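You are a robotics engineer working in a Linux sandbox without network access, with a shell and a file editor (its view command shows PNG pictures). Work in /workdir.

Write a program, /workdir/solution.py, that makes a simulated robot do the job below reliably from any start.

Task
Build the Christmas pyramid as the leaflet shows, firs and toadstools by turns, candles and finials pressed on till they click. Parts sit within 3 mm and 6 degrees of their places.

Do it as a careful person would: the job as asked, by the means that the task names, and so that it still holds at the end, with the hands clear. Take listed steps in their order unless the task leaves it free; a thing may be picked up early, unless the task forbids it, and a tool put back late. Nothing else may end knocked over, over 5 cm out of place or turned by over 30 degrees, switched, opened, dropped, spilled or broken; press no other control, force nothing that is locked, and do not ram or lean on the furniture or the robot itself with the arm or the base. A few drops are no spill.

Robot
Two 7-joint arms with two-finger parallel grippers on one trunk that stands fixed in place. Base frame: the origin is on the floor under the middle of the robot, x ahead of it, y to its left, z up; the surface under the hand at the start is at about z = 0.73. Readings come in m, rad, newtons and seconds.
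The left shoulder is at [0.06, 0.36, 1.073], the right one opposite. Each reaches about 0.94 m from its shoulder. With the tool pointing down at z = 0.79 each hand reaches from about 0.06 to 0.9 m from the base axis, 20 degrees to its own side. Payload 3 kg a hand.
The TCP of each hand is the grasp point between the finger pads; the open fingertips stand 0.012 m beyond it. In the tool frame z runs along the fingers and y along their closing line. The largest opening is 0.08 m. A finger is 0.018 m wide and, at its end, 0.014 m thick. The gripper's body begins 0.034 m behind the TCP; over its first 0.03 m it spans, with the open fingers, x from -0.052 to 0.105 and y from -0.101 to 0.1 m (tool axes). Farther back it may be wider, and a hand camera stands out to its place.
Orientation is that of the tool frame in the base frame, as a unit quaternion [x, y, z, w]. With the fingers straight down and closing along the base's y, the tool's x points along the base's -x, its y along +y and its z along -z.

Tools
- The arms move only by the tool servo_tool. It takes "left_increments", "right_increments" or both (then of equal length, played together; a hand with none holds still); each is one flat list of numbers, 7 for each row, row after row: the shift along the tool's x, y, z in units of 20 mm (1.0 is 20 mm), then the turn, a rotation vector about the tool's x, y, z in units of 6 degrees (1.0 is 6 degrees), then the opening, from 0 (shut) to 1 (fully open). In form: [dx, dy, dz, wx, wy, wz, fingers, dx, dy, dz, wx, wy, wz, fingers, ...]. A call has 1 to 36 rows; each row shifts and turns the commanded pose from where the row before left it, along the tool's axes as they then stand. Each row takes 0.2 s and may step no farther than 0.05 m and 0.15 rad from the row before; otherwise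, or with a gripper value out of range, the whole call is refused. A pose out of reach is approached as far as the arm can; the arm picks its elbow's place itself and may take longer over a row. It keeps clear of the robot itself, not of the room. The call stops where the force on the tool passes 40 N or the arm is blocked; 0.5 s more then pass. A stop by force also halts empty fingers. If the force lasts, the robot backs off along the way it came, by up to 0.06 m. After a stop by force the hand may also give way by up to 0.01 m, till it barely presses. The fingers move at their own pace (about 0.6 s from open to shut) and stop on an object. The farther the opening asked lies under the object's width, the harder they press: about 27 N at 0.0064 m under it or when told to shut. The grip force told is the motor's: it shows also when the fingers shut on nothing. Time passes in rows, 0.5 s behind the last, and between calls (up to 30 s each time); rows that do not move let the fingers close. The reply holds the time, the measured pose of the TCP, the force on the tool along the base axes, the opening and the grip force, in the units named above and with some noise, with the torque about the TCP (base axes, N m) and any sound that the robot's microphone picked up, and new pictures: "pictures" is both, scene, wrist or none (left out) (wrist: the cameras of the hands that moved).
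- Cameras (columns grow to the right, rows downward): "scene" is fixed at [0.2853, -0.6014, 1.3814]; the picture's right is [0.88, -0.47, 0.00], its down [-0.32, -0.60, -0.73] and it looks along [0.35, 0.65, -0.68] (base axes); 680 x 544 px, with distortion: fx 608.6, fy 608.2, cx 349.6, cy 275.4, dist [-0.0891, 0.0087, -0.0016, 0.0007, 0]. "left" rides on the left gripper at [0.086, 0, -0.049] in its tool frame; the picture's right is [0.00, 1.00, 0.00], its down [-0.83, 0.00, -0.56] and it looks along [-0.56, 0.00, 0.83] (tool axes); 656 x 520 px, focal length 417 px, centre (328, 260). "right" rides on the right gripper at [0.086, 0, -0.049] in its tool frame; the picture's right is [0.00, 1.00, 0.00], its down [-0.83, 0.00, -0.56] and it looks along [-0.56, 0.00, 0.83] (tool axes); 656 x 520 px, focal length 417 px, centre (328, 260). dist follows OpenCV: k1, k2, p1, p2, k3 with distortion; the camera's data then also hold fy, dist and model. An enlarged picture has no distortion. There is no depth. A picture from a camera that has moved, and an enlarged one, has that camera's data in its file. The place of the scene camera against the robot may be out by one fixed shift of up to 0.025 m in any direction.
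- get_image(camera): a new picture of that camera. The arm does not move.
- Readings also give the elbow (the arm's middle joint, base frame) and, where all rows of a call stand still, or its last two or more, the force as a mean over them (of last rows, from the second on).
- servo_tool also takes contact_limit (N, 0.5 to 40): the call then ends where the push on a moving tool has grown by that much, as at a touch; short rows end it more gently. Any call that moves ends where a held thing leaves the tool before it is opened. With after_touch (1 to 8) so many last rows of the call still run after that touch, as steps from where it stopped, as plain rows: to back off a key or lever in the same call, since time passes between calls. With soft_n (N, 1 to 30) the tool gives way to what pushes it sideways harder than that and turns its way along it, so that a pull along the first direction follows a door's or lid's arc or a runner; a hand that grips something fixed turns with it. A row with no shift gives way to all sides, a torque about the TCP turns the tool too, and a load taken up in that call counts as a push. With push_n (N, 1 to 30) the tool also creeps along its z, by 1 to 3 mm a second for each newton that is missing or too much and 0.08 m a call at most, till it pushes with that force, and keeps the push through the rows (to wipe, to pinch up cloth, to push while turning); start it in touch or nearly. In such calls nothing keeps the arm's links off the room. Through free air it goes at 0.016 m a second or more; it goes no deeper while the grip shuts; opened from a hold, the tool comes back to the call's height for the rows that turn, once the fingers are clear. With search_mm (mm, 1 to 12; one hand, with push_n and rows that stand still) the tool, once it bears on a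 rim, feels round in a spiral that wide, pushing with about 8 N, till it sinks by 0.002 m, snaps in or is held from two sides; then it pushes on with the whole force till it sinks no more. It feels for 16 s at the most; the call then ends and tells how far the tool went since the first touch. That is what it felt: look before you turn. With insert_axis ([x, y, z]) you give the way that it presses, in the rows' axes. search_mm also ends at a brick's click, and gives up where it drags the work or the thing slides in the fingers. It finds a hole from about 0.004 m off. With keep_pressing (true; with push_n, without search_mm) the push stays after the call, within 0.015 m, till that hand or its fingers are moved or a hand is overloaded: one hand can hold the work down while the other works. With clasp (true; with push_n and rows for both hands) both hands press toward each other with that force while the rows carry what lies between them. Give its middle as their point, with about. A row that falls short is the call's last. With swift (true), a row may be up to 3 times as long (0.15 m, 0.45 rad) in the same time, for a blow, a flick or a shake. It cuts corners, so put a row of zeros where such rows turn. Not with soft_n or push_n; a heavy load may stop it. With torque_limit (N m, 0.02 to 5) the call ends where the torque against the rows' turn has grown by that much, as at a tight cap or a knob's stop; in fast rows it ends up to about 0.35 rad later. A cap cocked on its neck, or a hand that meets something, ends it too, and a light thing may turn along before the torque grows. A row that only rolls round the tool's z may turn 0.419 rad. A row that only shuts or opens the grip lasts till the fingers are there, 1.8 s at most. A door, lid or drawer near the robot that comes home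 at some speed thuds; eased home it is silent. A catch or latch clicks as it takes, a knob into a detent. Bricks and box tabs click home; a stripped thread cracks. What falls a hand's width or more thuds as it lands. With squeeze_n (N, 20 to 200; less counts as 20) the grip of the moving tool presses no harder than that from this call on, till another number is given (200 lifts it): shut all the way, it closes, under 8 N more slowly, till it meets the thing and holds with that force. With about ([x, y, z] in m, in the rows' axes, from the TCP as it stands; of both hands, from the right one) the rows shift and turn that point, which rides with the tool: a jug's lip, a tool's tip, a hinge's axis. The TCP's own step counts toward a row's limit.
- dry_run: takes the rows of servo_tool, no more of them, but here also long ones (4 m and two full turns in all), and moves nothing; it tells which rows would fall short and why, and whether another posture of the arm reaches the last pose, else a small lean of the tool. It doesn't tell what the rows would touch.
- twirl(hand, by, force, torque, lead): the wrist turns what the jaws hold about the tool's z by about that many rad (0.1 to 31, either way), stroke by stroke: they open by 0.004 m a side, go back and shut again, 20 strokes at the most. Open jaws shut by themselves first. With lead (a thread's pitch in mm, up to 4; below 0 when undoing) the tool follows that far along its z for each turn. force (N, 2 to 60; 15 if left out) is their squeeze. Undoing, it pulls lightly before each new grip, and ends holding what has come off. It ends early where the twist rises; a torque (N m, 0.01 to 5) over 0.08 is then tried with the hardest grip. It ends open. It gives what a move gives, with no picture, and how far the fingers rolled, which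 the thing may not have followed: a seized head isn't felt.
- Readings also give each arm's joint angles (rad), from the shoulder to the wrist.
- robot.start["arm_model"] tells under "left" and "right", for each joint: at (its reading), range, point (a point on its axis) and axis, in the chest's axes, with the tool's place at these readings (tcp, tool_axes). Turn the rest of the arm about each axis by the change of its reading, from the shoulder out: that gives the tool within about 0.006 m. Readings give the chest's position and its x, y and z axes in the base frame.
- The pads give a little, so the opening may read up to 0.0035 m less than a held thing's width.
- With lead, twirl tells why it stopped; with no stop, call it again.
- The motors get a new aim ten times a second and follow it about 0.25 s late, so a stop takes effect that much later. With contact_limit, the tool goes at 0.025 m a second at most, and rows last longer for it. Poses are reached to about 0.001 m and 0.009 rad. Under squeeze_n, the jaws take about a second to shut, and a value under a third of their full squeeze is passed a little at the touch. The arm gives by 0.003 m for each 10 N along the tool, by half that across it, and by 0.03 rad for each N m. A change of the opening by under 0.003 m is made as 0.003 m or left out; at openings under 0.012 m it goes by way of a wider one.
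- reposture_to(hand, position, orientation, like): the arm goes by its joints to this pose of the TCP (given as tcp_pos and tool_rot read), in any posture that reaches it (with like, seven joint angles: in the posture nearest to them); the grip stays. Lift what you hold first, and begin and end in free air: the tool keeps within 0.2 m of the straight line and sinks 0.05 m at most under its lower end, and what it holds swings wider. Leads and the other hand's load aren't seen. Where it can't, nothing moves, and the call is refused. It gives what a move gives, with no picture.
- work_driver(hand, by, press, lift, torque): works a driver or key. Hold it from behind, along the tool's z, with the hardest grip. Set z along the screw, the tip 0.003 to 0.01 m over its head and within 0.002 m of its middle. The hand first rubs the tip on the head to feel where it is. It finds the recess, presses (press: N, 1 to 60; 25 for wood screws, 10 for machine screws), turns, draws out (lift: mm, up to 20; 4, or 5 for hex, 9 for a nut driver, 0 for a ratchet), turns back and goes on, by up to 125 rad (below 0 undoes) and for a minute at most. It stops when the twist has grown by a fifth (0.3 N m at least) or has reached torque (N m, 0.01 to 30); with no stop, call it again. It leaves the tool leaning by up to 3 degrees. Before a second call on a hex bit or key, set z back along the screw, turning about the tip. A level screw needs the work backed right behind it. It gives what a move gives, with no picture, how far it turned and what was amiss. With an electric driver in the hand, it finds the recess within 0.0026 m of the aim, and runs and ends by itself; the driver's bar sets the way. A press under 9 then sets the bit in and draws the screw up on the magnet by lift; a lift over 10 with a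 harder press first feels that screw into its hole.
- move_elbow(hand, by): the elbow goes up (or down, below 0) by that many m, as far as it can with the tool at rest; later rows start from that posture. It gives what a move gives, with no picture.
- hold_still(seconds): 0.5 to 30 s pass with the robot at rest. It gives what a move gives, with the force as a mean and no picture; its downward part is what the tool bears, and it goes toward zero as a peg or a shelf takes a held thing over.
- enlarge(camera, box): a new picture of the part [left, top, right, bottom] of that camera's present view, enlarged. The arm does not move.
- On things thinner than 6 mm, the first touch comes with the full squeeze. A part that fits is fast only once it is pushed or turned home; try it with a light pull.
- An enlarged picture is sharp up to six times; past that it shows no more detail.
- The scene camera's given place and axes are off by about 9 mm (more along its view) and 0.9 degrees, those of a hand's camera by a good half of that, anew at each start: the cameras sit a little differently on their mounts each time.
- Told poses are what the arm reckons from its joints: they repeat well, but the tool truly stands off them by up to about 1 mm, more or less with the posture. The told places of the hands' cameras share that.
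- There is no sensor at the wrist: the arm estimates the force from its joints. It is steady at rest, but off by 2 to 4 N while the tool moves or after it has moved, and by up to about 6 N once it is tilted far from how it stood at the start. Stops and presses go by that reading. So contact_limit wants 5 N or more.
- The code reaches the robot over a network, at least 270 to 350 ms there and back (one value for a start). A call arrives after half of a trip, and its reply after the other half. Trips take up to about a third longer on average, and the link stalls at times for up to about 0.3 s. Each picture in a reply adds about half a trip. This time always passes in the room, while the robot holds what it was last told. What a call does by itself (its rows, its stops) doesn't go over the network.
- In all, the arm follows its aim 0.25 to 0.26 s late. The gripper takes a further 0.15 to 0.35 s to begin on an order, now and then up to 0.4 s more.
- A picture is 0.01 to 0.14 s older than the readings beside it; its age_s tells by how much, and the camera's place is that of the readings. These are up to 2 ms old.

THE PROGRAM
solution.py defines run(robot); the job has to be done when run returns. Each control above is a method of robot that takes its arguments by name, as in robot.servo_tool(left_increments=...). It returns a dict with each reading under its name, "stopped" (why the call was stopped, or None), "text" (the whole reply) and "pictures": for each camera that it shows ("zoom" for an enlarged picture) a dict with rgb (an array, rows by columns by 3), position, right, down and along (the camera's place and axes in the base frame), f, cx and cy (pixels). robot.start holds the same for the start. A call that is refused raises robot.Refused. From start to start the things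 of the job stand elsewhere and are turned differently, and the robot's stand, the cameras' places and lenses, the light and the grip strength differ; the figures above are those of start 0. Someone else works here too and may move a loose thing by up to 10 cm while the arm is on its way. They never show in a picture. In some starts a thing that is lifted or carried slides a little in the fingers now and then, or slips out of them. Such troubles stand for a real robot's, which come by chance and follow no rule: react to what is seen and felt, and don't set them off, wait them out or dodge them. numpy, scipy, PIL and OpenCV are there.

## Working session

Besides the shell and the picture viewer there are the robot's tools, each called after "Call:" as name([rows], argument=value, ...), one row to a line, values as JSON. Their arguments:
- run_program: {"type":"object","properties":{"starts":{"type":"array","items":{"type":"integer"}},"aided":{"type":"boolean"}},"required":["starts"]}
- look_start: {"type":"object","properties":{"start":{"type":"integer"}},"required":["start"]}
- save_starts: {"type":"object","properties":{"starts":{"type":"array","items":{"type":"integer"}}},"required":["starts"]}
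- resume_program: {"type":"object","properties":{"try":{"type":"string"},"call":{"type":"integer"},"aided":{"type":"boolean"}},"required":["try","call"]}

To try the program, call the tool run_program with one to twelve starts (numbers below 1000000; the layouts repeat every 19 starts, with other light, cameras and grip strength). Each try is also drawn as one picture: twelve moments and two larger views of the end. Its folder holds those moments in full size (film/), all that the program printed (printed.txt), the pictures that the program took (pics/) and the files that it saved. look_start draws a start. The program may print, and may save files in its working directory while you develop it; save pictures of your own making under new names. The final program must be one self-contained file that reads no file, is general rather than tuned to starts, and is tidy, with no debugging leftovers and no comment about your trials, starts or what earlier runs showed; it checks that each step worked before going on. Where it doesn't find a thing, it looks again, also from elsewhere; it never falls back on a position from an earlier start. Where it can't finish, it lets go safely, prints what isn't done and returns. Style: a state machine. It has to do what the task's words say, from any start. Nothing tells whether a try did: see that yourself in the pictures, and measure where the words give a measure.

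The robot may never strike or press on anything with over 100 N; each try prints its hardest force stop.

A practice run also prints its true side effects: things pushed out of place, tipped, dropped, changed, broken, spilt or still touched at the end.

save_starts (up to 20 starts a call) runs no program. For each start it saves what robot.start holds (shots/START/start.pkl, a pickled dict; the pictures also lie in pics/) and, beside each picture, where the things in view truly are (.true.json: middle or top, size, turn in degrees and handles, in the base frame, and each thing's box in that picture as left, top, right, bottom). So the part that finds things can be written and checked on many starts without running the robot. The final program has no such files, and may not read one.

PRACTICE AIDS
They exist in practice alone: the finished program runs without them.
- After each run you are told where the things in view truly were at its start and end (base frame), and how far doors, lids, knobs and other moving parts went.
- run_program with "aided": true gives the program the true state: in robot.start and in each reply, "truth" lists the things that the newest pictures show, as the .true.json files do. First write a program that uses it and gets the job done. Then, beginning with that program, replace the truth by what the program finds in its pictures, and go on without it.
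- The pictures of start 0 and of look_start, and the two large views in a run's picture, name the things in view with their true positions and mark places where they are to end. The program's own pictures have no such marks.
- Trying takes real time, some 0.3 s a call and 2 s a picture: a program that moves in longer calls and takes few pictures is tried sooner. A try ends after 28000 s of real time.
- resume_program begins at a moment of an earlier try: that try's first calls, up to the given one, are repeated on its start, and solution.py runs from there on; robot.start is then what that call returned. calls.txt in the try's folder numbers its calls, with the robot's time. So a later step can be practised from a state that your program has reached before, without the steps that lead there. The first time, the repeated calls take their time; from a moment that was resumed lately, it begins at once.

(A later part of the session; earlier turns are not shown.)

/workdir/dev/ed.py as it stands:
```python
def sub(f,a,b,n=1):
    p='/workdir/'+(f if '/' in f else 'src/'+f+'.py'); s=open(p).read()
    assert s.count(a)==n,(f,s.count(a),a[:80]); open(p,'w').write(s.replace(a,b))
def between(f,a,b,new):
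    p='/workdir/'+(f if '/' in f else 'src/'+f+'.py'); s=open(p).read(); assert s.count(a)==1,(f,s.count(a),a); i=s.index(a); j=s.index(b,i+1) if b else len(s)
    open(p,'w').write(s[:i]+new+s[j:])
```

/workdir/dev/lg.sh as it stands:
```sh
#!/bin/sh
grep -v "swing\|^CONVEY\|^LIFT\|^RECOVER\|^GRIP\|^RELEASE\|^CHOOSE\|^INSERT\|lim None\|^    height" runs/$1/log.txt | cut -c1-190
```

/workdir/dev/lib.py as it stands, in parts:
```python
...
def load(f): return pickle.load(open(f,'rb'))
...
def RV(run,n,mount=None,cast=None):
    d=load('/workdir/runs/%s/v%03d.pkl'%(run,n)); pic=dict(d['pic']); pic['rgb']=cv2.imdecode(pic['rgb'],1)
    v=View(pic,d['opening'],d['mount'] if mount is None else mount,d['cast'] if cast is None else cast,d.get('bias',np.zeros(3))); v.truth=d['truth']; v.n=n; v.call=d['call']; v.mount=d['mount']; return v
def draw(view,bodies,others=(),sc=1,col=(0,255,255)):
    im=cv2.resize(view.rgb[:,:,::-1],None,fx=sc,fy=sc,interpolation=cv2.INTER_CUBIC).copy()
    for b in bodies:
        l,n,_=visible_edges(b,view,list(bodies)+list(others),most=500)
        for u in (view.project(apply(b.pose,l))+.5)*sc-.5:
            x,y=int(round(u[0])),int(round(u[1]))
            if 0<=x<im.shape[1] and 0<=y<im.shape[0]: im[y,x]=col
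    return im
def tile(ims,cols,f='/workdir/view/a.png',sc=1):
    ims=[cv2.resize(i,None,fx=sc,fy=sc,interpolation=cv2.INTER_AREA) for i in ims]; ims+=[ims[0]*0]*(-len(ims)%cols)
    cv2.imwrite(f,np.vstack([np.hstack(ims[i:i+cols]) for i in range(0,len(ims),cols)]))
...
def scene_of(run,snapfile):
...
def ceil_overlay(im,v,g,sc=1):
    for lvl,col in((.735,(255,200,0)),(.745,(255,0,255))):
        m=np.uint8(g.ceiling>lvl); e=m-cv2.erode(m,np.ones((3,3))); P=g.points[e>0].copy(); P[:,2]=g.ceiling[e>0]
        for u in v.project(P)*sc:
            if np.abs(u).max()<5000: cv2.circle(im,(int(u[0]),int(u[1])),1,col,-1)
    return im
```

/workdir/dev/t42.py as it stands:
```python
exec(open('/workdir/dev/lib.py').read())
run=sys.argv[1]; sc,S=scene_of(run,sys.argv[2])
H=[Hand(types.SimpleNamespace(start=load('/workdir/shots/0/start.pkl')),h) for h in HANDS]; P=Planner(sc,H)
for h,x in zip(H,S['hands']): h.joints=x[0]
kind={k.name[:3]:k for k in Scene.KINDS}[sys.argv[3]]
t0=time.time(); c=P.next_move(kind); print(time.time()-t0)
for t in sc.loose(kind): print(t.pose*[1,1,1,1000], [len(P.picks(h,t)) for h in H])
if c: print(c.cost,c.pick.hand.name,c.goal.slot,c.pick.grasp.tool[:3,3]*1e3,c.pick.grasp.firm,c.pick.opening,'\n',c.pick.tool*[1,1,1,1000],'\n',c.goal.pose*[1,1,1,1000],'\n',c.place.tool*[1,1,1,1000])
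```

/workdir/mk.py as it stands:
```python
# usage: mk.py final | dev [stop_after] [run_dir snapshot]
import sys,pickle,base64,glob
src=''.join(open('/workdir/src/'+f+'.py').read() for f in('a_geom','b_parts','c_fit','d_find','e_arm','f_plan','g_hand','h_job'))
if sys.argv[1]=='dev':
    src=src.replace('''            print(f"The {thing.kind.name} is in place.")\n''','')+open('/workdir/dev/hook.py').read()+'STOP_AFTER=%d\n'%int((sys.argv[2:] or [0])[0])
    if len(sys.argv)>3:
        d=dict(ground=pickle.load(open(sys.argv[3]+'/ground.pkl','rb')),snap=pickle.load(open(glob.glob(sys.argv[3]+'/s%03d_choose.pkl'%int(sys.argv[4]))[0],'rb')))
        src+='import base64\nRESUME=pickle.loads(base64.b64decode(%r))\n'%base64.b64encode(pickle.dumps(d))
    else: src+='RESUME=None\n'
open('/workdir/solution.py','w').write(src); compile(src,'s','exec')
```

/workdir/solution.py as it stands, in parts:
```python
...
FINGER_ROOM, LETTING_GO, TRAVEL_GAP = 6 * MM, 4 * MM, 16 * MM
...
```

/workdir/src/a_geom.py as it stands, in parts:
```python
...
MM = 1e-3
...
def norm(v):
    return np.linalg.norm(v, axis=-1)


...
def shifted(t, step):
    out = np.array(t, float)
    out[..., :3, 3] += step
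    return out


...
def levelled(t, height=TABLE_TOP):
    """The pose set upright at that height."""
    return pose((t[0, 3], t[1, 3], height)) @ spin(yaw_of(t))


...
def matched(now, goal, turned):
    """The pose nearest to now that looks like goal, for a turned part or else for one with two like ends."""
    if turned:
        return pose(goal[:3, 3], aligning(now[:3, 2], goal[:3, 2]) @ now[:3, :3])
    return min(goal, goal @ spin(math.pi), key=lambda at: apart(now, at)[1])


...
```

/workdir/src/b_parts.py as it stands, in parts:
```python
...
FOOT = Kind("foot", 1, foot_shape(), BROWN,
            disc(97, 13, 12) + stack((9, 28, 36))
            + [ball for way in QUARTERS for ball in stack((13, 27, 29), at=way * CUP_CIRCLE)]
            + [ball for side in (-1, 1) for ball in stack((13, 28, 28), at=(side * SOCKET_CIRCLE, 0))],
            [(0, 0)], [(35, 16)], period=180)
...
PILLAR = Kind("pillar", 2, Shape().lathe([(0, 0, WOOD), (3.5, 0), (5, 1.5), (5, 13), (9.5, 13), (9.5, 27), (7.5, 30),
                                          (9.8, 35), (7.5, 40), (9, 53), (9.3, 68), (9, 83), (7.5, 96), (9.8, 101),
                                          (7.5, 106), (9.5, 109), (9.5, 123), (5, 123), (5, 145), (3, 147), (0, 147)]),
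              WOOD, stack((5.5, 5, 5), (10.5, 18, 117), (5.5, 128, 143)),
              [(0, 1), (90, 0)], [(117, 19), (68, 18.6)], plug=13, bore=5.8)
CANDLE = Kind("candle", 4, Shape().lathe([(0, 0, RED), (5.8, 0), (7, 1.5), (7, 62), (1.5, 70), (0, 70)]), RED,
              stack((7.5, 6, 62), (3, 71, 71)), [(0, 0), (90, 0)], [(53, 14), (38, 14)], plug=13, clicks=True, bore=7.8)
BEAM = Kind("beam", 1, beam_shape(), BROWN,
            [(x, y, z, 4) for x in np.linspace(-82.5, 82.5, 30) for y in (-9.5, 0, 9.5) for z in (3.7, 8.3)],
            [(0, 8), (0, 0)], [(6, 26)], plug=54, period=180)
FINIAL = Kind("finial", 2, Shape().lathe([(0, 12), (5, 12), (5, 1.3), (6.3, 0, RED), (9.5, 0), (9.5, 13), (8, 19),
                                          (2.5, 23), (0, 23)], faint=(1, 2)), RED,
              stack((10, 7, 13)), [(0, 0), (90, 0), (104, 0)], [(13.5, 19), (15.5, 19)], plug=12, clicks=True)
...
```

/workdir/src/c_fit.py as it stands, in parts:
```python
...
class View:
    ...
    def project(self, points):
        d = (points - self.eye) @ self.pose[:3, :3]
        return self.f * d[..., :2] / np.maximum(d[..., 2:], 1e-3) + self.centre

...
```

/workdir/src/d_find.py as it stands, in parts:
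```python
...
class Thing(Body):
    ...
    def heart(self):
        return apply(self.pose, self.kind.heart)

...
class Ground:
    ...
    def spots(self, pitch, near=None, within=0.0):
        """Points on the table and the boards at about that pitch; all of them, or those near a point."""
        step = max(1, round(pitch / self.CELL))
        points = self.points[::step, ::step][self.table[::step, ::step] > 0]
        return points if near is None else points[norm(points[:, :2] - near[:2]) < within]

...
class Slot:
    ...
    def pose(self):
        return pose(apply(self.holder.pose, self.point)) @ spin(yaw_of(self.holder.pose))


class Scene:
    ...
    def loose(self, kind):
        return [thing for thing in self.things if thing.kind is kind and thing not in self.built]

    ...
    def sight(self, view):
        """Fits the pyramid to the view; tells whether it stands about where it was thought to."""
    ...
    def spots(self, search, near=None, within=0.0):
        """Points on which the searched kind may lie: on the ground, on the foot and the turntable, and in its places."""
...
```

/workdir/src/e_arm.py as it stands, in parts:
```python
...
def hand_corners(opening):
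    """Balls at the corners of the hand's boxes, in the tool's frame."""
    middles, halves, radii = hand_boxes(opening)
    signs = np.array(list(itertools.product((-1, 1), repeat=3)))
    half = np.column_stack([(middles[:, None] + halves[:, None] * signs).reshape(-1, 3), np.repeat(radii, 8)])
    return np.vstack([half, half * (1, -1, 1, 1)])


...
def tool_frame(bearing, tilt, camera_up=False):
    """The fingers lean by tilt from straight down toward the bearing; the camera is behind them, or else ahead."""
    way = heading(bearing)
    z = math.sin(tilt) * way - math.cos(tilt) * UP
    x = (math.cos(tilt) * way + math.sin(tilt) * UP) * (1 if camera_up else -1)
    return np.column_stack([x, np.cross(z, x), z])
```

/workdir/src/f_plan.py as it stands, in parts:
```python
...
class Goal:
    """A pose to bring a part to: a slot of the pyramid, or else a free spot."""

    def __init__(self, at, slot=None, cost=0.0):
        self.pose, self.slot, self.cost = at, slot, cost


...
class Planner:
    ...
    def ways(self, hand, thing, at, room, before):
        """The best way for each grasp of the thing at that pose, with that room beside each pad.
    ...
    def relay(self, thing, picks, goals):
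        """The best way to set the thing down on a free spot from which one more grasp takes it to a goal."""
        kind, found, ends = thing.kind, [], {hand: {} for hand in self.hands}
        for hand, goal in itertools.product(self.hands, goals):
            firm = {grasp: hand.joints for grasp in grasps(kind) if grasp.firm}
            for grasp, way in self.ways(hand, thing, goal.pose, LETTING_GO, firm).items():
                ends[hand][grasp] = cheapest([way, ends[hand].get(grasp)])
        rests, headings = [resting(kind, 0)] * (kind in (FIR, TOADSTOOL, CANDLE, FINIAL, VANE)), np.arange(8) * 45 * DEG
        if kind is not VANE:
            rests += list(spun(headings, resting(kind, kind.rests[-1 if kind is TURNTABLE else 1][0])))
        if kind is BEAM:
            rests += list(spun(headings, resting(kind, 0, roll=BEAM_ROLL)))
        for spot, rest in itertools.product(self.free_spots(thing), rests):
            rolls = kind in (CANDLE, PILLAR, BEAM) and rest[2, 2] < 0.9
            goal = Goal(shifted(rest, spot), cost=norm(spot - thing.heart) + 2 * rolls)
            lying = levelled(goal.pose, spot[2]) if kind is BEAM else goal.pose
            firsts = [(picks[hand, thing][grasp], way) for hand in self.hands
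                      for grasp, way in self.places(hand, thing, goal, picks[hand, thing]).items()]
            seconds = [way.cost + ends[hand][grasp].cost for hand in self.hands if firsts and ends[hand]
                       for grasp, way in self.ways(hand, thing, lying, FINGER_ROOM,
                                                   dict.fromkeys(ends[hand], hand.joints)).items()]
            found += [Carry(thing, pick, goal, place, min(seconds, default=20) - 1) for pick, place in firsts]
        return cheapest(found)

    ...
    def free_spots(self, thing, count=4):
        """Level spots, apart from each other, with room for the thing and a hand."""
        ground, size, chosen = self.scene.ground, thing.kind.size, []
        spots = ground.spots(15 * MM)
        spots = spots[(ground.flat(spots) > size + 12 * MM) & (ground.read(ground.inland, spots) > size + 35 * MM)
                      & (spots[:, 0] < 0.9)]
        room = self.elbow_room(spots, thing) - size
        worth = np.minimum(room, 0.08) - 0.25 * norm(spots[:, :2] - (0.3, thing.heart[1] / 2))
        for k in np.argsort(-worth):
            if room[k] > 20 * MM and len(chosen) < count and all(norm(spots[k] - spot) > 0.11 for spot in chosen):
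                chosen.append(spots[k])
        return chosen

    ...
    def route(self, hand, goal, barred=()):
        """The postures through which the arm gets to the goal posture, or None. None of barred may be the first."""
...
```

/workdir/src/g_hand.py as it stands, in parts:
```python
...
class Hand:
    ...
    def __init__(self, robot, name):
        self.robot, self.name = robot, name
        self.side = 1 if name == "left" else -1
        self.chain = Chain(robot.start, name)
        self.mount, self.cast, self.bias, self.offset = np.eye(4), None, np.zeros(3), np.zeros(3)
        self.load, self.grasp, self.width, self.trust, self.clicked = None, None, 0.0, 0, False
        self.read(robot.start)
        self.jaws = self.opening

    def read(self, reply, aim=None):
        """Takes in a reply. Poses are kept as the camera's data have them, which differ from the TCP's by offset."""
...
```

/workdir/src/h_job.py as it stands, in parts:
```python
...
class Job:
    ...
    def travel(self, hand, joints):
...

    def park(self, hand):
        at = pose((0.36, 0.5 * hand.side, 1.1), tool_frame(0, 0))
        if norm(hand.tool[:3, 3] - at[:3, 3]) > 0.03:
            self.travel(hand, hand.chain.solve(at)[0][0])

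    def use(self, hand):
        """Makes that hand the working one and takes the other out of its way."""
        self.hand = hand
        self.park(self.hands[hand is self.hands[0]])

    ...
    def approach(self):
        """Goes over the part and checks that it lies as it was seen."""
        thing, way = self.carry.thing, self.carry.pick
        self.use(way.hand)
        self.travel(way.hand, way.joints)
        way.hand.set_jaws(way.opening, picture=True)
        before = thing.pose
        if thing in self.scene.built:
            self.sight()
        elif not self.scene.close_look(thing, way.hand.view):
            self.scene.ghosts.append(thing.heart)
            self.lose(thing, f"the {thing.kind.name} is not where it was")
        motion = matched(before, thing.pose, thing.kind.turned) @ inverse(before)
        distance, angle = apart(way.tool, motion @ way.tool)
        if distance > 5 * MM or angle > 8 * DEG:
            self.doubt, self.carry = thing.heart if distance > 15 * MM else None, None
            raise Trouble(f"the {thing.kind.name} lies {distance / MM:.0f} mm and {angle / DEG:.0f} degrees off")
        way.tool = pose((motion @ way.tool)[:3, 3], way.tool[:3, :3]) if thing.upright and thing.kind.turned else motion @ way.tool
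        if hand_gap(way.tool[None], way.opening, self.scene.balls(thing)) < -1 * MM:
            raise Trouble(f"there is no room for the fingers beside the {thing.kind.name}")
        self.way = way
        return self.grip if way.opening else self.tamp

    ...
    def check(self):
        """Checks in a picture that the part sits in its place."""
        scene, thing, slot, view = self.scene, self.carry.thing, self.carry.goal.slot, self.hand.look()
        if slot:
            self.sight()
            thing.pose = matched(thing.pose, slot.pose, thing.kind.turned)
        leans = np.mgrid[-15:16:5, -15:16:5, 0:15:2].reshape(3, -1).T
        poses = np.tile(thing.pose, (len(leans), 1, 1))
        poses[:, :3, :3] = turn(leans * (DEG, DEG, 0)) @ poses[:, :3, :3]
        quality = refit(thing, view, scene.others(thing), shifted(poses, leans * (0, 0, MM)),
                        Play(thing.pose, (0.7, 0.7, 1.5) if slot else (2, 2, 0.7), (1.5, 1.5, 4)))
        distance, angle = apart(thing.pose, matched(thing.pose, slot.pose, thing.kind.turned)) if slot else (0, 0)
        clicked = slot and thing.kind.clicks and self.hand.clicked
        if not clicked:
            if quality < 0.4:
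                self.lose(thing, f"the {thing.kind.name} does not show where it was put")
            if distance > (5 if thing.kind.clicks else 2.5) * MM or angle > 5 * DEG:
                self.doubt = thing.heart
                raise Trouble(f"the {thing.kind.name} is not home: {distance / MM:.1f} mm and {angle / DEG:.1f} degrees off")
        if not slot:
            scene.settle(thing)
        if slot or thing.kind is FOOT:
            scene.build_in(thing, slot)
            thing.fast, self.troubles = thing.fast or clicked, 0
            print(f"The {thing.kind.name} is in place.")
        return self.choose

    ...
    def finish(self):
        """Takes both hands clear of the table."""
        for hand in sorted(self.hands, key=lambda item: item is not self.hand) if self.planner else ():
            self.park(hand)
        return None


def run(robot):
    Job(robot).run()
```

```bash
cd /workdir && sh dev/lg.sh 015_start51 | head -150
```

```text
  plan beam left cost 5.9 twist 0 spot tilts 16/15 up at [-45.8  -4.5  13.7] open 40
APPROACH t=0 call 0 view 1
    confirm beam v[2] score 0.98 moved [-0.2 -1.4 -0.7] 
   beam err [ 0.   0.4 -0.5] tilt 35/35 z0 0
   #6 servo l rows 18 lim 8 -> z 20.5 F [-1.0, 0.4, 3.2] open 40.0  
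AIM t=499 call 9 view 2
    refit v3 q 0.89 [ 0.  -0.1 -0.2] [0.1 0.1 0.3] err [ 0.7  0.9 -0.7] tilt 30/30 z0 79
   #11 servo l rows 23 lim 8 -> z 20.6 F [0.8, 1.9, 1.4] open 27.1  
CHECK t=510 call 13 view 4
    refit v4 q 0.49 [12.3 39.2 -8.5] [23.1 -6.7  7.9] err [ 0.1 -0.1 20.3] tilt 9/0 z0 0
   beam err [ 0.1 -0.1 20.3] tilt 9/0 z0 0
  plan beam left cost 0.3 twist 0 slot tilts 10/15 up at [-60.8   0.   14.9] open 38
APPROACH t=510 call 13 view 4
    confirm beam v[5] score 0.70 moved [-1.6  3.2 -1. ] 
  TROUBLE the beam lies 7 mm and 24 degrees off
  plan beam left cost 1.1 twist 0 slot tilts 32/15 up at [-60.8   0.   14.9] open 38
APPROACH t=513 call 15 view 5
    confirm beam v[6] score 0.61 moved [ 0.6 -2.7 -3. ] 
  TROUBLE the beam lies 7 mm and 4 degrees off
  plan beam left cost 3.6 twist 0 slot tilts 33/0 low at [-60.   0.  14.] open 38
APPROACH t=516 call 17 view 6
    confirm beam v[7] score 0.68 moved [-1.8 -1.2 -9.5] 
  TROUBLE the beam lies 15 mm and 31 degrees off
  plan beam left cost 0.3 twist 0 slot tilts 9/15 low at [-45.8   0.   14.9] open 38
APPROACH t=523 call 19 view 7
    confirm beam v[8] score 0.98 moved [ 3.2  1.9 -7. ] 
  TROUBLE the beam lies 12 mm and 6 degrees off
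  plan beam left cost 1.9 twist 0 slot tilts 0/0 low at [-60.   0.  14.] open 38
APPROACH t=529 call 21 view 8
    confirm beam v[9] score 0.98 moved [ 0.1 -0.  -0.3] 
   beam err [ 0.5  1.  -0.5] tilt 0/0 z0 0
   #24 servo l rows 18 lim 8 -> z 12.8 F [0.9, 2.8, 2.8] open 39.2  
AIM t=543 call 27 view 9
    refit v10 q 0.97 [-0.6 -0.   0. ] [-0.1 -0.1 -0.1] err [ 0.7  0.8 -0.1] tilt 0/0 z0 226
    sight v10 True q 0.89 [1.3 0.1 0.9] err [ 0.2  0.4 -0.6] tilt 0/0 z0 0 tt lean [ 0.8 -1.5] yaw -180
    lag [ 0.2 -0.   0.3] off [-1.6  1.4 78.5]
   #29 servo l rows 5 lim 8 -> z 219.0 F [0.1, 1.6, 0.7] open 25.3  
    refit v11 q 0.97 [ 0.  0. -0.] [-0. -0. -0.] err [ 1.2  0.7 -0.1] tilt 0/0 z0 206
    sight v11 True q 0.90 [0.  0.  0.2] err [ 0.3  0.4 -0.4] tilt 0/0 z0 0 tt lean [ 0.8 -1.8] yaw -180
    lag [ 0.   0.2 -0.2] off [ 0.5 -1.7 58.3]
   #30 servo l rows 7 lim 8 -> z 189.2 F [0.4, 0.7, 0.6] open 25.3  
    refit v12 q 0.97 [ 0. -0.  0.] [-0.   0.1  0. ] err [ 1.2  0.9 -0.3] tilt 0/0 z0 176
    sight v12 True q 0.90 [-0.3  0.1 -0.3] err [ 0.1  0.5 -0.7] tilt 0/0 z0 0 tt lean [ 1.2 -2. ] yaw -180
    lag [ 0.2  0.6 -0.4] off [-0.6 -0.6 28.5]
   #31 servo l rows 13 lim 8 -> z 161.0 F [-1.3, 1.4, 5.2] open 25.3  
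CHECK t=557 call 33 view 13
    sight v13 True q 0.87 [ 0.2 -0.5  0.3] err [ 0.2  0.1 -0.4] tilt 0/0 z0 0 tt lean [ 0.6 -0.6] yaw -180
    refit v13 q 0.97 [-1.4 -0.8 -0.4] [-0.1  0.3  0.1] err [ 0.4  0.7 -0.3] tilt 0/0 z0 148
   beam err [ 0.4  0.7 -0.3] tilt 0/0 z0 148
   off slot [ 0.8 -0.9  0.1]
  plan finial right cost 2.6 twist 0 slot tilts 29/60 low at [-8.1  0.  17. ] open 31
APPROACH t=557 call 33 view 13
    confirm finial v[14] score 0.00 moved [ 2.5  2.2 -0.2] 
  TROUBLE the finial lies 30 mm and 27 degrees off
REVIEW t=568 call 36 view 14
    confirm vane wheel v[15, 16, 17] score 0.91 moved [-0.3  0.3 -0.5] 
    confirm finial v[15, 16, 17] score 0.75 moved [-1.1  1.   2.9] 
    confirm finial v[15, 16, 17] score 0.80 moved [-0.3 -2.5  0.9] 
    forgot [] missing []
  plan finial right cost 2.6 twist 0 slot tilts 15/75 low at [-8.4  0.  16.3] open 31
APPROACH t=578 call 43 view 17
    confirm finial v[18] score 0.88 moved [ 0.8  0.7 -1.5] 
   finial err [0.6 0.5 0.2] tilt 90/90 z0 8
   #46 servo r rows 12 lim 8 -> z 27.4 F [0.6, -0.8, 0.4] open 30.8  
AIM t=596 call 50 view 18
    refit v19 q 0.92 [-1.  -0.1  0.8] [ 0.1 -0.  -0.1] err [-0.1  1.1  1.2] tilt 0/0 z0 210
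    sight v19 True q 0.95 [-0.6  0.9  1.6] err [-0.3  0.8  1.2] tilt 0/0 z0 0 tt lean [-0.  -0.4] yaw -179
    lag [ 0.6 -0.1 -0.4] off [-0.8  1.1 50.4]
   #52 servo r rows 8 lim 8 -> z 192.7 F [0.2, -1.5, 1.2] open 17.6  
    refit v20 q 0.93 [ 0. -0. -0.] [-0.  -0.2  0.1] err [-0.4  1.1  0.8] tilt 0/0 z0 176
    sight v20 True q 0.94 [ 0.1 -0.4 -0.3] err [-0.2  0.4  0.9] tilt 0/0 z0 0 tt lean [-0.4  0. ] yaw -178
    lag [-0.  -0.1 -0.4] off [ 0.   0.3 16.2]
   #53 servo r rows 9 lim 8 -> z 177.9 F [-1.1, -1.9, 5.9] open 17.6  
PRESS t=603 call 53 view 20
   #54 servo r rows 6 lim 26.1 -> z 176.5 F [-3.0, -2.4, 18.7] open 17.6  ['heard: snap']
CHECK t=610 call 57 view 21
    sight v21 True q 0.97 [-0.2  0.   0.1] err [-0.3  0.4  1. ] tilt 0/0 z0 0 tt lean [-0.5  0.1] yaw 177
    refit v21 q 0.91 [-1.1 -0.8  3.2] [-4.5  1.2 -1.1] err [-0.3  0.7  0.7] tilt 1/0 z0 160
   finial err [-0.3  0.7  0.7] tilt 1/0 z0 160
   off slot [0.3 2.  0.2]
  plan finial right cost 5.8 twist 0 slot tilts 27/75 up at [-8.4  0.  14.3] open 22
   cpu 4.9
APPROACH t=610 call 57 view 21
    confirm finial v[22] score 0.93 moved [-1.9 -0.4 -1.5] 
   finial err [-2.1  0.2  0.3] tilt 104/104 z0 -4
   #61 servo r rows 12 lim 8 -> z 22.5 F [-1.2, -0.8, 1.5] open 21.8 stopped in row 12 (right hand): the force on the tool changed by as much as 
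  TROUBLE the fingers met something 6 mm over the grasp
  plan finial right cost 7.3 twist 0 slot tilts 14/90 up at [-8.5  0.  13.5] open 22
   cpu 4.5
APPROACH t=628 call 62 view 22
    confirm finial v[23] score 0.92 moved [-0.5  0.  -0.7] 
   finial err [-2.6  0.2 -0.5] tilt 104/104 z0 -4
   #65 servo r rows 12 lim 8 -> z 23.4 F [-0.2, -2.0, 1.8] open 21.8 stopped in row 12 (right hand): the force on the tool changed by as much as 
  TROUBLE the fingers met something 7 mm over the grasp
  plan finial right cost 10.0 twist 0 slot tilts 14/90 up at [-8.5  0.  15.5] open 22
   cpu 4.4
APPROACH t=640 call 66 view 23
    confirm finial v[24] score 0.93 moved [-0.3  0.  -0.1] 
   finial err [-2.9  0.3 -0.6] tilt 104/104 z0 -4
   #69 servo r rows 12 lim 8 -> z 15.6 F [0.2, -3.0, 0.8] open 21.8  
AIM t=660 call 73 view 24
    refit v25 q 0.93 [ 0.4 -0.2 -1.6] [ 0.   1.2 -0.6] err [-0.4 -0.6 -2. ] tilt 1/1 z0 213
    sight v25 True q 0.87 [-0.3 -1.3 -1.7] err [-0.6 -0.8 -0.7] tilt 0/0 z0 0 tt lean [-0.3  0.3] yaw 180
    lag [-0.  -0.1  0.3] off [-1.3  0.8 52.3]
   #75 servo r rows 8 lim 8 -> z 189.9 F [0.9, -1.7, 2.5] open 17.8  
    refit v26 q 0.90 [ 0.1  0.  -0.1] [-0.  -0.2  0.1] err [-0.1 -0.3 -1.1] tilt 0/0 z0 177
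    sight v26 True q 0.92 [ 0.2 -0.1 -0.4] err [-0.4 -0.9 -1.1] tilt 0/0 z0 0 tt lean [-0.5  0.5] yaw 179
    lag [ 0.3 -0.2  0.1] off [ 0.   1.  16.4]
   #76 servo r rows 9 lim 8 -> z 174.5 F [0.1, -0.6, 7.0] open 17.8  
PRESS t=667 call 76 view 26
   #77 servo r rows 6 lim 25.0 -> z 173.1 F [-1.3, -1.5, 20.6] open 17.8  ['heard: snap']
CHECK t=675 call 80 view 27
    sight v27 True q 0.89 [-0.2 -0.   0.3] err [-0.6 -0.9 -0.8] tilt 0/0 z0 0 tt lean [-0.4  0.4] yaw -180
    refit v27 q 0.85 [-0.2 -0.9  1.6] [-0.1 -1.6 -0.1] err [ 0.2  0.3 -1.7] tilt 2/0 z0 160
   finial err [ 0.2  0.3 -1.7] tilt 2/0 z0 160
   off slot [ 0.5  0.6 -0.4]
  plan vane wheel right cost 0.2 twist 0 slot tilts 0/0 low at [ 0.  0. 39.] open 32
APPROACH t=675 call 80 view 27
    confirm vane wheel v[28] score 0.76 moved [ 0.5 -0.5 -0.2] 
   vane wheel err [0.4 1.3 0.3] tilt 0/0 z0 20
   #84 servo r rows 12 lim 8 -> z 58.3 F [1.6, -1.8, 0.9] open 31.9  
AIM t=691 call 88 view 28
    refit v29 q 0.68 [-0.4 -0.1  0.8] [0.2 0.  0.5] err [-0.3  1.6 -0.4] tilt 0/0 z0 234
    sight v29 True q 0.92 [-0.   1.8  0.7] err [-0.5  0.8 -0. ] tilt 0/0 z0 0 tt lean [0.6 0.5] yaw -179
    lag [0.3 0.3 0.1] off [-1.3 -1.8 48.6]
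   #90 servo r rows 7 lim 8 -> z 246.1 F [-1.3, -3.3, 0.6] open 18.9  
    refit v30 q 0.71 [-0.  0.  0.] [ 0.1 -0.   1.2] err [-0.1  1.8 -1.1] tilt 0/0 z0 207
    sight v30 True q 0.93 [ 0.1  0.1 -0.1] err [-0.4  0.9 -0.1] tilt 0/0 z0 0 tt lean [0.8 1.6] yaw 179
    lag [ 0.2  0.4 -0.1] off [-0.4 -1.7 21. ]
   #91 servo r rows 10 lim 8 -> z 224.9 F [-0.7, -2.2, 1.7] open 18.9  
CHECK t=703 call 93 view 31
    sight v31 True q 0.88 [-0.3 -0.2 -0.6] err [-0.7  0.7 -0.7] tilt 0/0 z0 0 tt lean [1.3 0.7] yaw -180
    refit v31 q 0.74 [ 1.1  0.3 -0.5] [-0.1 -0.4 -0. ] err [-0.1  1.8 -0.3] tilt 0/0 z0 186
   vane wheel err [-0.1  1.8 -0.3] tilt 0/0 z0 186
   off slot [-0.5 -0.4  0.5]
INSPECT t=703 call 93 view 31
    confirm foot v[32, 33] score 0.48 moved [ 1.1 -0.8  0.5] 
    confirm fir v[32, 33] score 0.77 moved [-1.6 -0.3  0.5] 
    confirm toadstool v[32, 33] score 0.54 moved [-0.9  0.8  0.1] 
    confirm fir v[32, 33] score 0.64 moved [-1.7 -0.6  0.5] 
    confirm toadstool v[32, 33] score 0.67 moved [-0.7 -0.5  0.6] 
    confirm pillar v[32, 33] score 0.86 moved [-0.8  0.4  0.6] 
    confirm candle v[32, 33] score 0.65 moved [-1.2  0.3  0.7] 
    confirm candle v[32, 33] score 0.77 moved [-1.4  0.1  0.2] 
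    confirm candle v[32, 33] score 0.78 moved [-1.6  0.2  0.8] 
    confirm candle v[32, 33] score 0.75 moved [-2.7  0.3 -0.6] 
    forgot [] missing []
FINISH t=712 call 98 view 33
```

View /workdir/runs/015_start51/film.png

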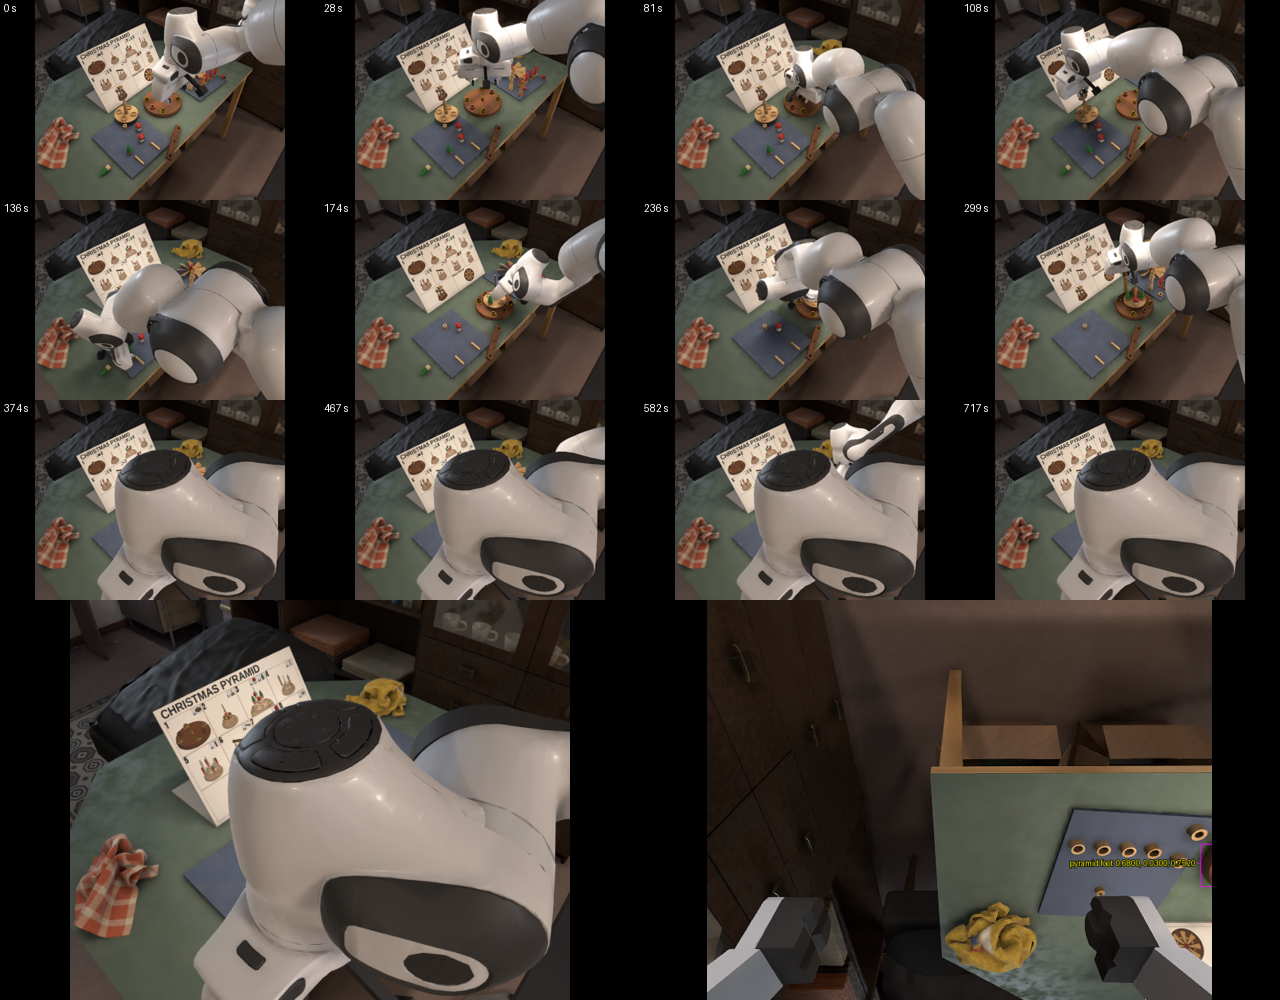

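```bash
cd /workdir && export OMP_NUM_THREADS=1 OPENBLAS_NUM_THREADS=1; ls runs/015_start51 | grep "^s0[56]"; cat > /tmp/v.py <<'EOF'
exec(open('/workdir/dev/lib.py').read())
import shutil,os
shutil.copy('/workdir/runs/014_start51/ground.pkl','/workdir/runs/015_start51/ground.pkl')
sc,S=scene_of('015_start51','s059_grip'); f=sc.loose(FINIAL)[0]; ims=[]
for n in (22,23,24):
    v=RV('015_start51',n); im=draw(v,[f]+sc.rings,sc=4); ceil_overlay(im,v,sc.ground,4); x,y=(v.project(f.heart)*4).astype(int); ims.append(im[y-260:y+260,x-260:x+260])
tile(ims,3)
EOF
python3 /tmp/v.py
```

```text
s050_aim.pkl
s052_insert.pkl
s053_press.pkl
s054_release.pkl
s057_approach.pkl
s057_check.pkl
s057_choose.pkl
s060_grip.pkl
s061_recover.pkl
s062_approach.pkl
s062_choose.pkl
s064_grip.pkl
s065_recover.pkl
s066_approach.pkl
s066_choose.pkl
s068_grip.pklTraceback (most recent call last):
  File "/tmp/v.py", line 4, in <module>
    sc,S=scene_of('015_start51','s059_grip'); f=sc.loose(FINIAL)[0]; ims=[]
         ~~~~~~~~^^^^^^^^^^^^^^^^^^^^^^^^^^^
  File "<string>", line 23, in scene_of
IndexError: list index out of range
```

```bash
cd /workdir && export OMP_NUM_THREADS=1 OPENBLAS_NUM_THREADS=1; sed -i 's/s059_grip/s060_grip/' /tmp/v.py; python3 /tmp/v.py
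```

```text
(no output)
```

View /workdir/view/a.png

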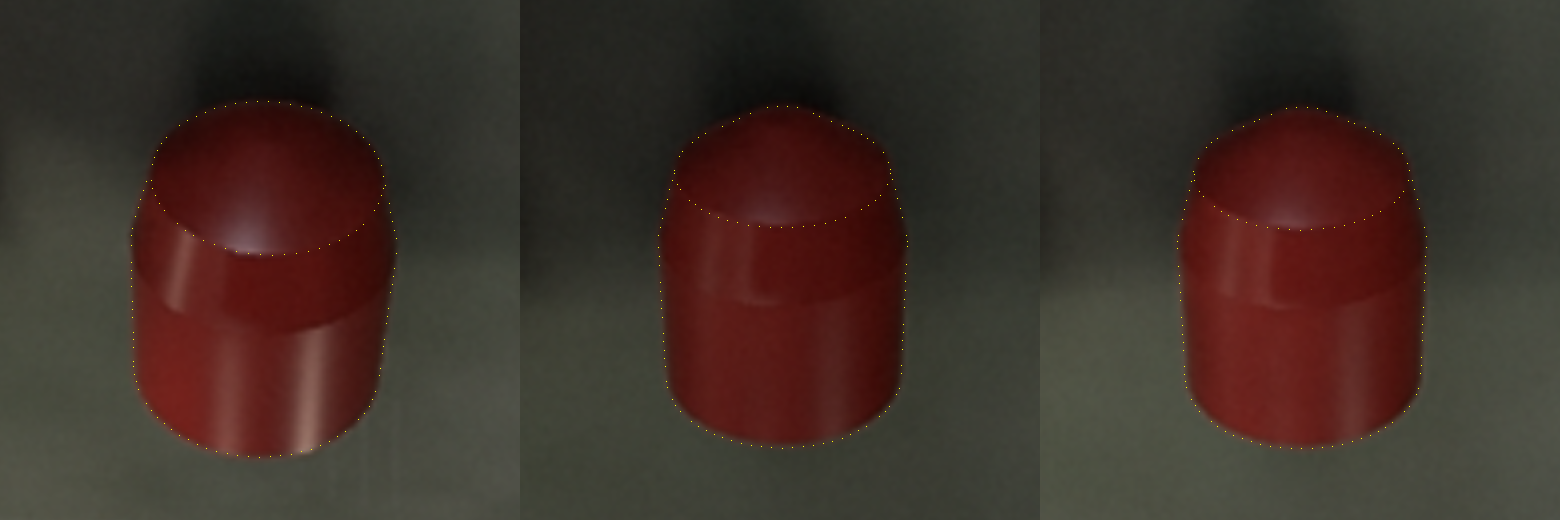

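```bash
cd /workdir && export OMP_NUM_THREADS=1 OPENBLAS_NUM_THREADS=1; cat > /tmp/v.py <<'EOF'
exec(open('/workdir/dev/lib.py').read())
sc,S=scene_of('015_start51','s060_grip'); f=sc.loose(FINIAL)[0]; ims=[]
print(f.pose*[1,1,1,1000], f.heart*1e3)
for n in (22,24):
    v=RV('015_start51',n); im=draw(v,[f]+sc.rings,sc=1); ceil_overlay(im,v,sc.ground,1); ims.append(im); print(v.tool*[1,1,1,1000],[t for t in v.truth if 'fini' in t['name']])
tile(ims,2)
EOF
python3 /tmp/v.py; grep -n "servo r rows 12 lim 8" runs/015_start51/log.txt
```

```text
[[  -0.2    0.1    1.   578.8]
 [   0.     1.    -0.1 -343.5]
 [  -1.    -0.    -0.2  742. ]
 [   0.     0.     0.  1000. ]] [ 589.1 -344.7  739.5]
[[   0.9   -0.1   -0.4  596.2]
 [  -0.1   -1.     0.1 -345.3]
 [  -0.5   -0.1   -0.9  798.7]
 [   0.     0.     0.  1000. ]] [{'name': 'red finial', 'centre': [0.751, 0.017, 0.902], 'size': [0.019, 0.019, 0.023], 'yaw': -78.0, 'tilt': 0, 'foot_top_z': [0.89, 0.913]}, {'name': 'red finial', 'centre': [0.592, -0.345, 0.739], 'size': [0.019, 0.019, 0.023], 'yaw': -146.0, 'tilt': 104, 'foot_top_z': [0.726, 0.753]}]
[[   1.    -0.1   -0.2  594.3]
 [  -0.1   -1.     0.  -345.9]
 [  -0.2   -0.    -1.   796.2]
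 [   0.     0.     0.  1000. ]] [{'name': 'red finial', 'centre': [0.751, 0.017, 0.902], 'size': [0.019, 0.019, 0.023], 'yaw': -78.0, 'tilt': 0, 'foot_top_z': [0.89, 0.913]}, {'name': 'red finial', 'centre': [0.592, -0.345, 0.739], 'size': [0.019, 0.019, 0.023], 'yaw': -146.0, 'tilt': 104, 'foot_top_z': [0.726, 0.753]}]
130:   #46 servo r rows 12 lim 8 -> z 27.4 F [0.6, -0.8, 0.4] open 30.8  
176:   #61 servo r rows 12 lim 8 -> z 22.5 F [-1.2, -0.8, 1.5] open 21.8 stopped in row 12 (right hand): the force on the tool changed by as much as 
189:   #65 servo r rows 12 lim 8 -> z 23.4 F [-0.2, -2.0, 1.8] open 21.8 stopped in row 12 (right hand): the force on the tool changed by as much as 
202:   #69 servo r rows 12 lim 8 -> z 15.6 F [0.2, -3.0, 0.8] open 21.8  
247:   #84 servo r rows 12 lim 8 -> z 58.3 F [1.6, -1.8, 0.9] open 31.9  
```

View /workdir/view/a.png

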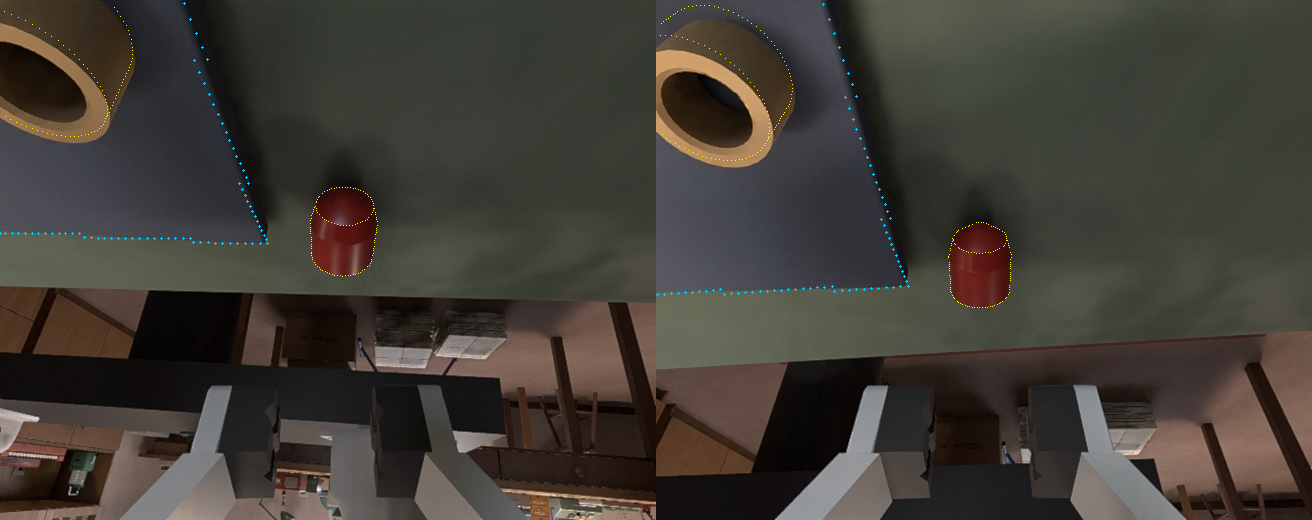

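```bash
cd /workdir && export OMP_NUM_THREADS=1 OPENBLAS_NUM_THREADS=1; grep -n "finial" runs/014_start51/log.txt | head -8; cat > /tmp/e1.py <<'EOF'
exec(open('/workdir/dev/ed.py').read())
sub('e_arm','''    """Balls at the corners of the hand's boxes, in the tool's frame."""''','''    """Balls at the corners of the hand's boxes and along the fingertips' outer edges, in the tool's frame."""''')
sub('e_arm','''    return np.vstack([half, half * (1, -1, 1, 1)])
''','''    half = np.vstack([half, np.array([(x, opening / 2 / MM + 13, 10, 3) for x in (-7, -2.3, 2.3, 7)]) * MM])
    return np.vstack([half, half * (1, -1, 1, 1)])
''')
sub('f_plan','''    """A pose to bring a part to: a slot of the pyramid, or else a free spot."""

    def __init__(self, at, slot=None, cost=0.0):
        self.pose, self.slot, self.cost = at, slot, cost
''','''    """A pose to bring a part to: a slot of the pyramid, or else a free spot, on which it comes to lie at rest."""

    def __init__(self, at, slot=None, cost=0.0, rest=None):
        self.pose, self.slot, self.cost, self.rest = at, slot, cost, at if rest is None else rest
''')
sub('f_plan','''            goal = Goal(shifted(rest, spot), cost=norm(spot - thing.heart) + 2 * rolls)
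            lying = levelled(goal.pose, spot[2]) if kind is BEAM else goal.pose
''','''            at = shifted(rest, spot)
            goal = Goal(at, None, norm(spot - thing.heart) + 2 * rolls, levelled(at, spot[2]) if kind is BEAM else at)
''')
sub('f_plan','''self.ways(hand, thing, lying, FINGER_ROOM,''','''self.ways(hand, thing, goal.rest, FINGER_ROOM,''')
sub('h_job','''            self.sight()
            thing.pose = matched(thing.pose, slot.pose, thing.kind.turned)
        leans''','''            self.sight()
        thing.pose = matched(thing.pose, slot.pose if slot else self.carry.goal.rest, thing.kind.turned)
        leans''')
sub('h_job','''            if quality < 0.4:
                self.lose''','''            if quality < (0.4 if slot or thing.kind is FOOT else 0.55):
                self.lose''')
sub('h_job','''        """Takes both hands clear of the table."""
        for hand in sorted(self.hands, key=lambda item: item is not self.hand) if self.planner else ():
            self.park(hand)
        return None
''','''        """Takes both hands clear of the table, and then back to where they began."""
        if self.planner:
            self.use(self.hand)
            self.park(self.hand)
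            for hand in self.hands:
                if self.planner.route(hand, hand.home) is not None:
                    self.travel(hand, hand.home)
        return None
''')
sub('g_hand','''        self.jaws = self.opening

''','''        self.jaws, self.home = self.opening, self.joints

''')
EOF
python3 /tmp/e1.py; python3 dev/t42.py 015_start51 s057_choose fin; python3 - <<'EOF'
import pickle
for s in range(19):
    d=pickle.load(open(f'/workdir/shots/{s}/start.pkl','rb')); print(s,d['left_tcp_pos'],d['right_tcp_pos'],[round(x,2) for x in d['pictures']['scene']['position']])
EOF
```

```text
31:     finial 0.88 [ 598.3 -313.9  748.6] axis [ 8.8 -4.8  0.4] err [0.4 1.6 0. ] tilt 88/90 z0 10
32:     finial 0.82 [ 622.9 -168.   749.5] axis [9.8 2.  0.3] err [0.2 0.3 0.8] tilt 88/90 z0 10
4.6909778118133545
[[  -0.2    0.1    1.   580.6]
 [   0.     1.    -0.1 -343.3]
 [  -1.    -0.    -0.2  743.2]
 [   0.     0.     0.  1000. ]] [0, 3]
7.015374602637648 right None [-8.4  0.  12.7] True 0.031 
 [[   1.    -0.1    0.1  594.6]
 [  -0.1   -1.     0.2 -346.1]
 [   0.    -0.2   -1.   748.6]
 [   0.     0.     0.  1000. ]] 
 [[  -0.     0.7   -0.7  592.5]
 [  -0.    -0.7   -0.7 -387.5]
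 [  -1.     0.     0.   739.5]
 [   0.     0.     0.  1000. ]] 
 [[  -0.7   -0.7   -0.2  583.5]
 [  -0.7    0.7   -0.2 -396.5]
 [   0.3    0.    -1.   747.9]
 [   0.     0.     0.  1000. ]]
0 [0.4704, 0.2215, 1.0517] [0.4841, -0.2398, 1.0663] [np.float64(0.29), np.float64(-0.6), np.float64(1.38)]
1 [0.5754, 0.2522, 1.0804] [0.4709, -0.2047, 1.0401] [np.float64(0.51), np.float64(-0.57), np.float64(1.48)]
2 [0.547, 0.1885, 1.0313] [0.5633, -0.3231, 1.0815] [np.float64(0.47), np.float64(-0.08), np.float64(1.77)]
3 [0.5359, 0.2944, 1.0477] [0.6173, -0.1671, 1.0063] [np.float64(0.28), np.float64(-0.62), np.float64(1.85)]
4 [0.5325, 0.2603, 0.9865] [0.6564, -0.1485, 0.9803] [np.float64(0.48), np.float64(0.71), np.float64(1.55)]
5 [0.6147, 0.3223, 1.0112] [0.5952, -0.1482, 1.028] [np.float64(0.32), np.float64(1.1), np.float64(1.54)]
6 [0.4727, 0.2772, 1.0808] [0.4173, -0.5802, 0.9898] [np.float64(0.34), np.float64(-0.53), np.float64(1.78)]
7 [0.5658, 0.1892, 1.0586] [0.6192, -0.2733, 1.0194] [np.float64(0.32), np.float64(0.62), np.float64(1.45)]
8 [0.5747, 0.2718, 1.0613] [0.4982, -0.1481, 1.0686] [np.float64(0.18), np.float64(0.72), np.float64(1.35)]
9 [0.4855, 0.304, 0.9976] [0.6705, -0.1588, 1.0536] [np.float64(0.55), np.float64(-0.67), np.float64(1.36)]
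10 [0.5238, 0.3617, 1.0756] [0.5023, -0.1472, 1.0603] [np.float64(0.5), np.float64(-0.4), np.float64(1.51)]
11 [0.4792, 0.2704, 1.0548] [0.5507, -0.1418, 1.0793] [np.float64(0.52), np.float64(0.8), np.float64(1.43)]
12 [0.5511, 0.252, 1.0275] [0.4922, -0.2024, 1.0274] [np.float64(0.48), np.float64(-0.66), np.float64(1.87)]
13 [0.5563, 0.1921, 1.0284] [0.4827, -0.2523, 1.0641] [np.float64(0.23), np.float64(0.75), np.float64(1.36)]
14 [0.4577, 0.2967, 1.0321] [0.5269, -0.1104, 1.071] [np.float64(0.51), np.float64(-0.41), np.float64(1.6)]
15 [0.4626, 0.2382, 1.0489] [0.5976, -0.2427, 1.0385] [np.float64(0.46), np.float64(0.74), np.float64(1.37)]
16 [0.5967, 0.2414, 1.0568] [0.6137, -0.2215, 1.0042] [np.float64(-0.11), np.float64(1.12), np.float64(1.84)]
17 [0.5055, 0.1319, 1.0193] [0.5574, -0.3202, 1.0392] [np.float64(0.48), np.float64(0.22), np.float64(1.76)]
18 [0.5418, 0.2765, 1.0479] [0.6185, -0.2423, 1.0174] [np.float64(0.28), np.float64(0.86), np.float64(1.27)]
```

```bash
cd /workdir && cat > /tmp/e1.py <<'EOF'
exec(open('/workdir/dev/ed.py').read())
between('h_job','''        """Takes both hands clear of the table, and then''','''

def run(robot)''','''        """Draws both hands back from the table."""
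        for hand in sorted(self.hands, key=lambda item: item is not self.hand) if self.planner else ():
            self.park(hand, 0.25)
        return None
''')
sub('g_hand','''        self.jaws, self.home = self.opening, self.joints
''','''        self.jaws = self.opening
''')
sub('h_job','''    def park(self, hand):
        at = pose((0.36, 0.5 * hand.side, 1.1), tool_frame(0, 0))''','''    def park(self, hand, aside=0.5):
        at = pose((0.36, aside * hand.side, 1.1), tool_frame(0, 0))''')
sub('f_plan','''        worth = np.minimum(room, 0.08) - 0.25 * norm(spots[:, :2] - (0.3, thing.heart[1] / 2))
''','''        worth = (np.minimum(room, 0.08) + 0.6 * np.minimum(ground.read(ground.inland, spots), 0.1)
                 - 0.25 * norm(spots[:, :2] - (0.3, thing.heart[1] / 2)))
''')
sub('f_plan','''rolls = kind in (CANDLE, PILLAR, BEAM) and''','''rolls = kind in (CANDLE, PILLAR, FINIAL, BEAM) and''')
EOF
python3 /tmp/e1.py; python3 mk.py dev
```

```text
(no output)
```

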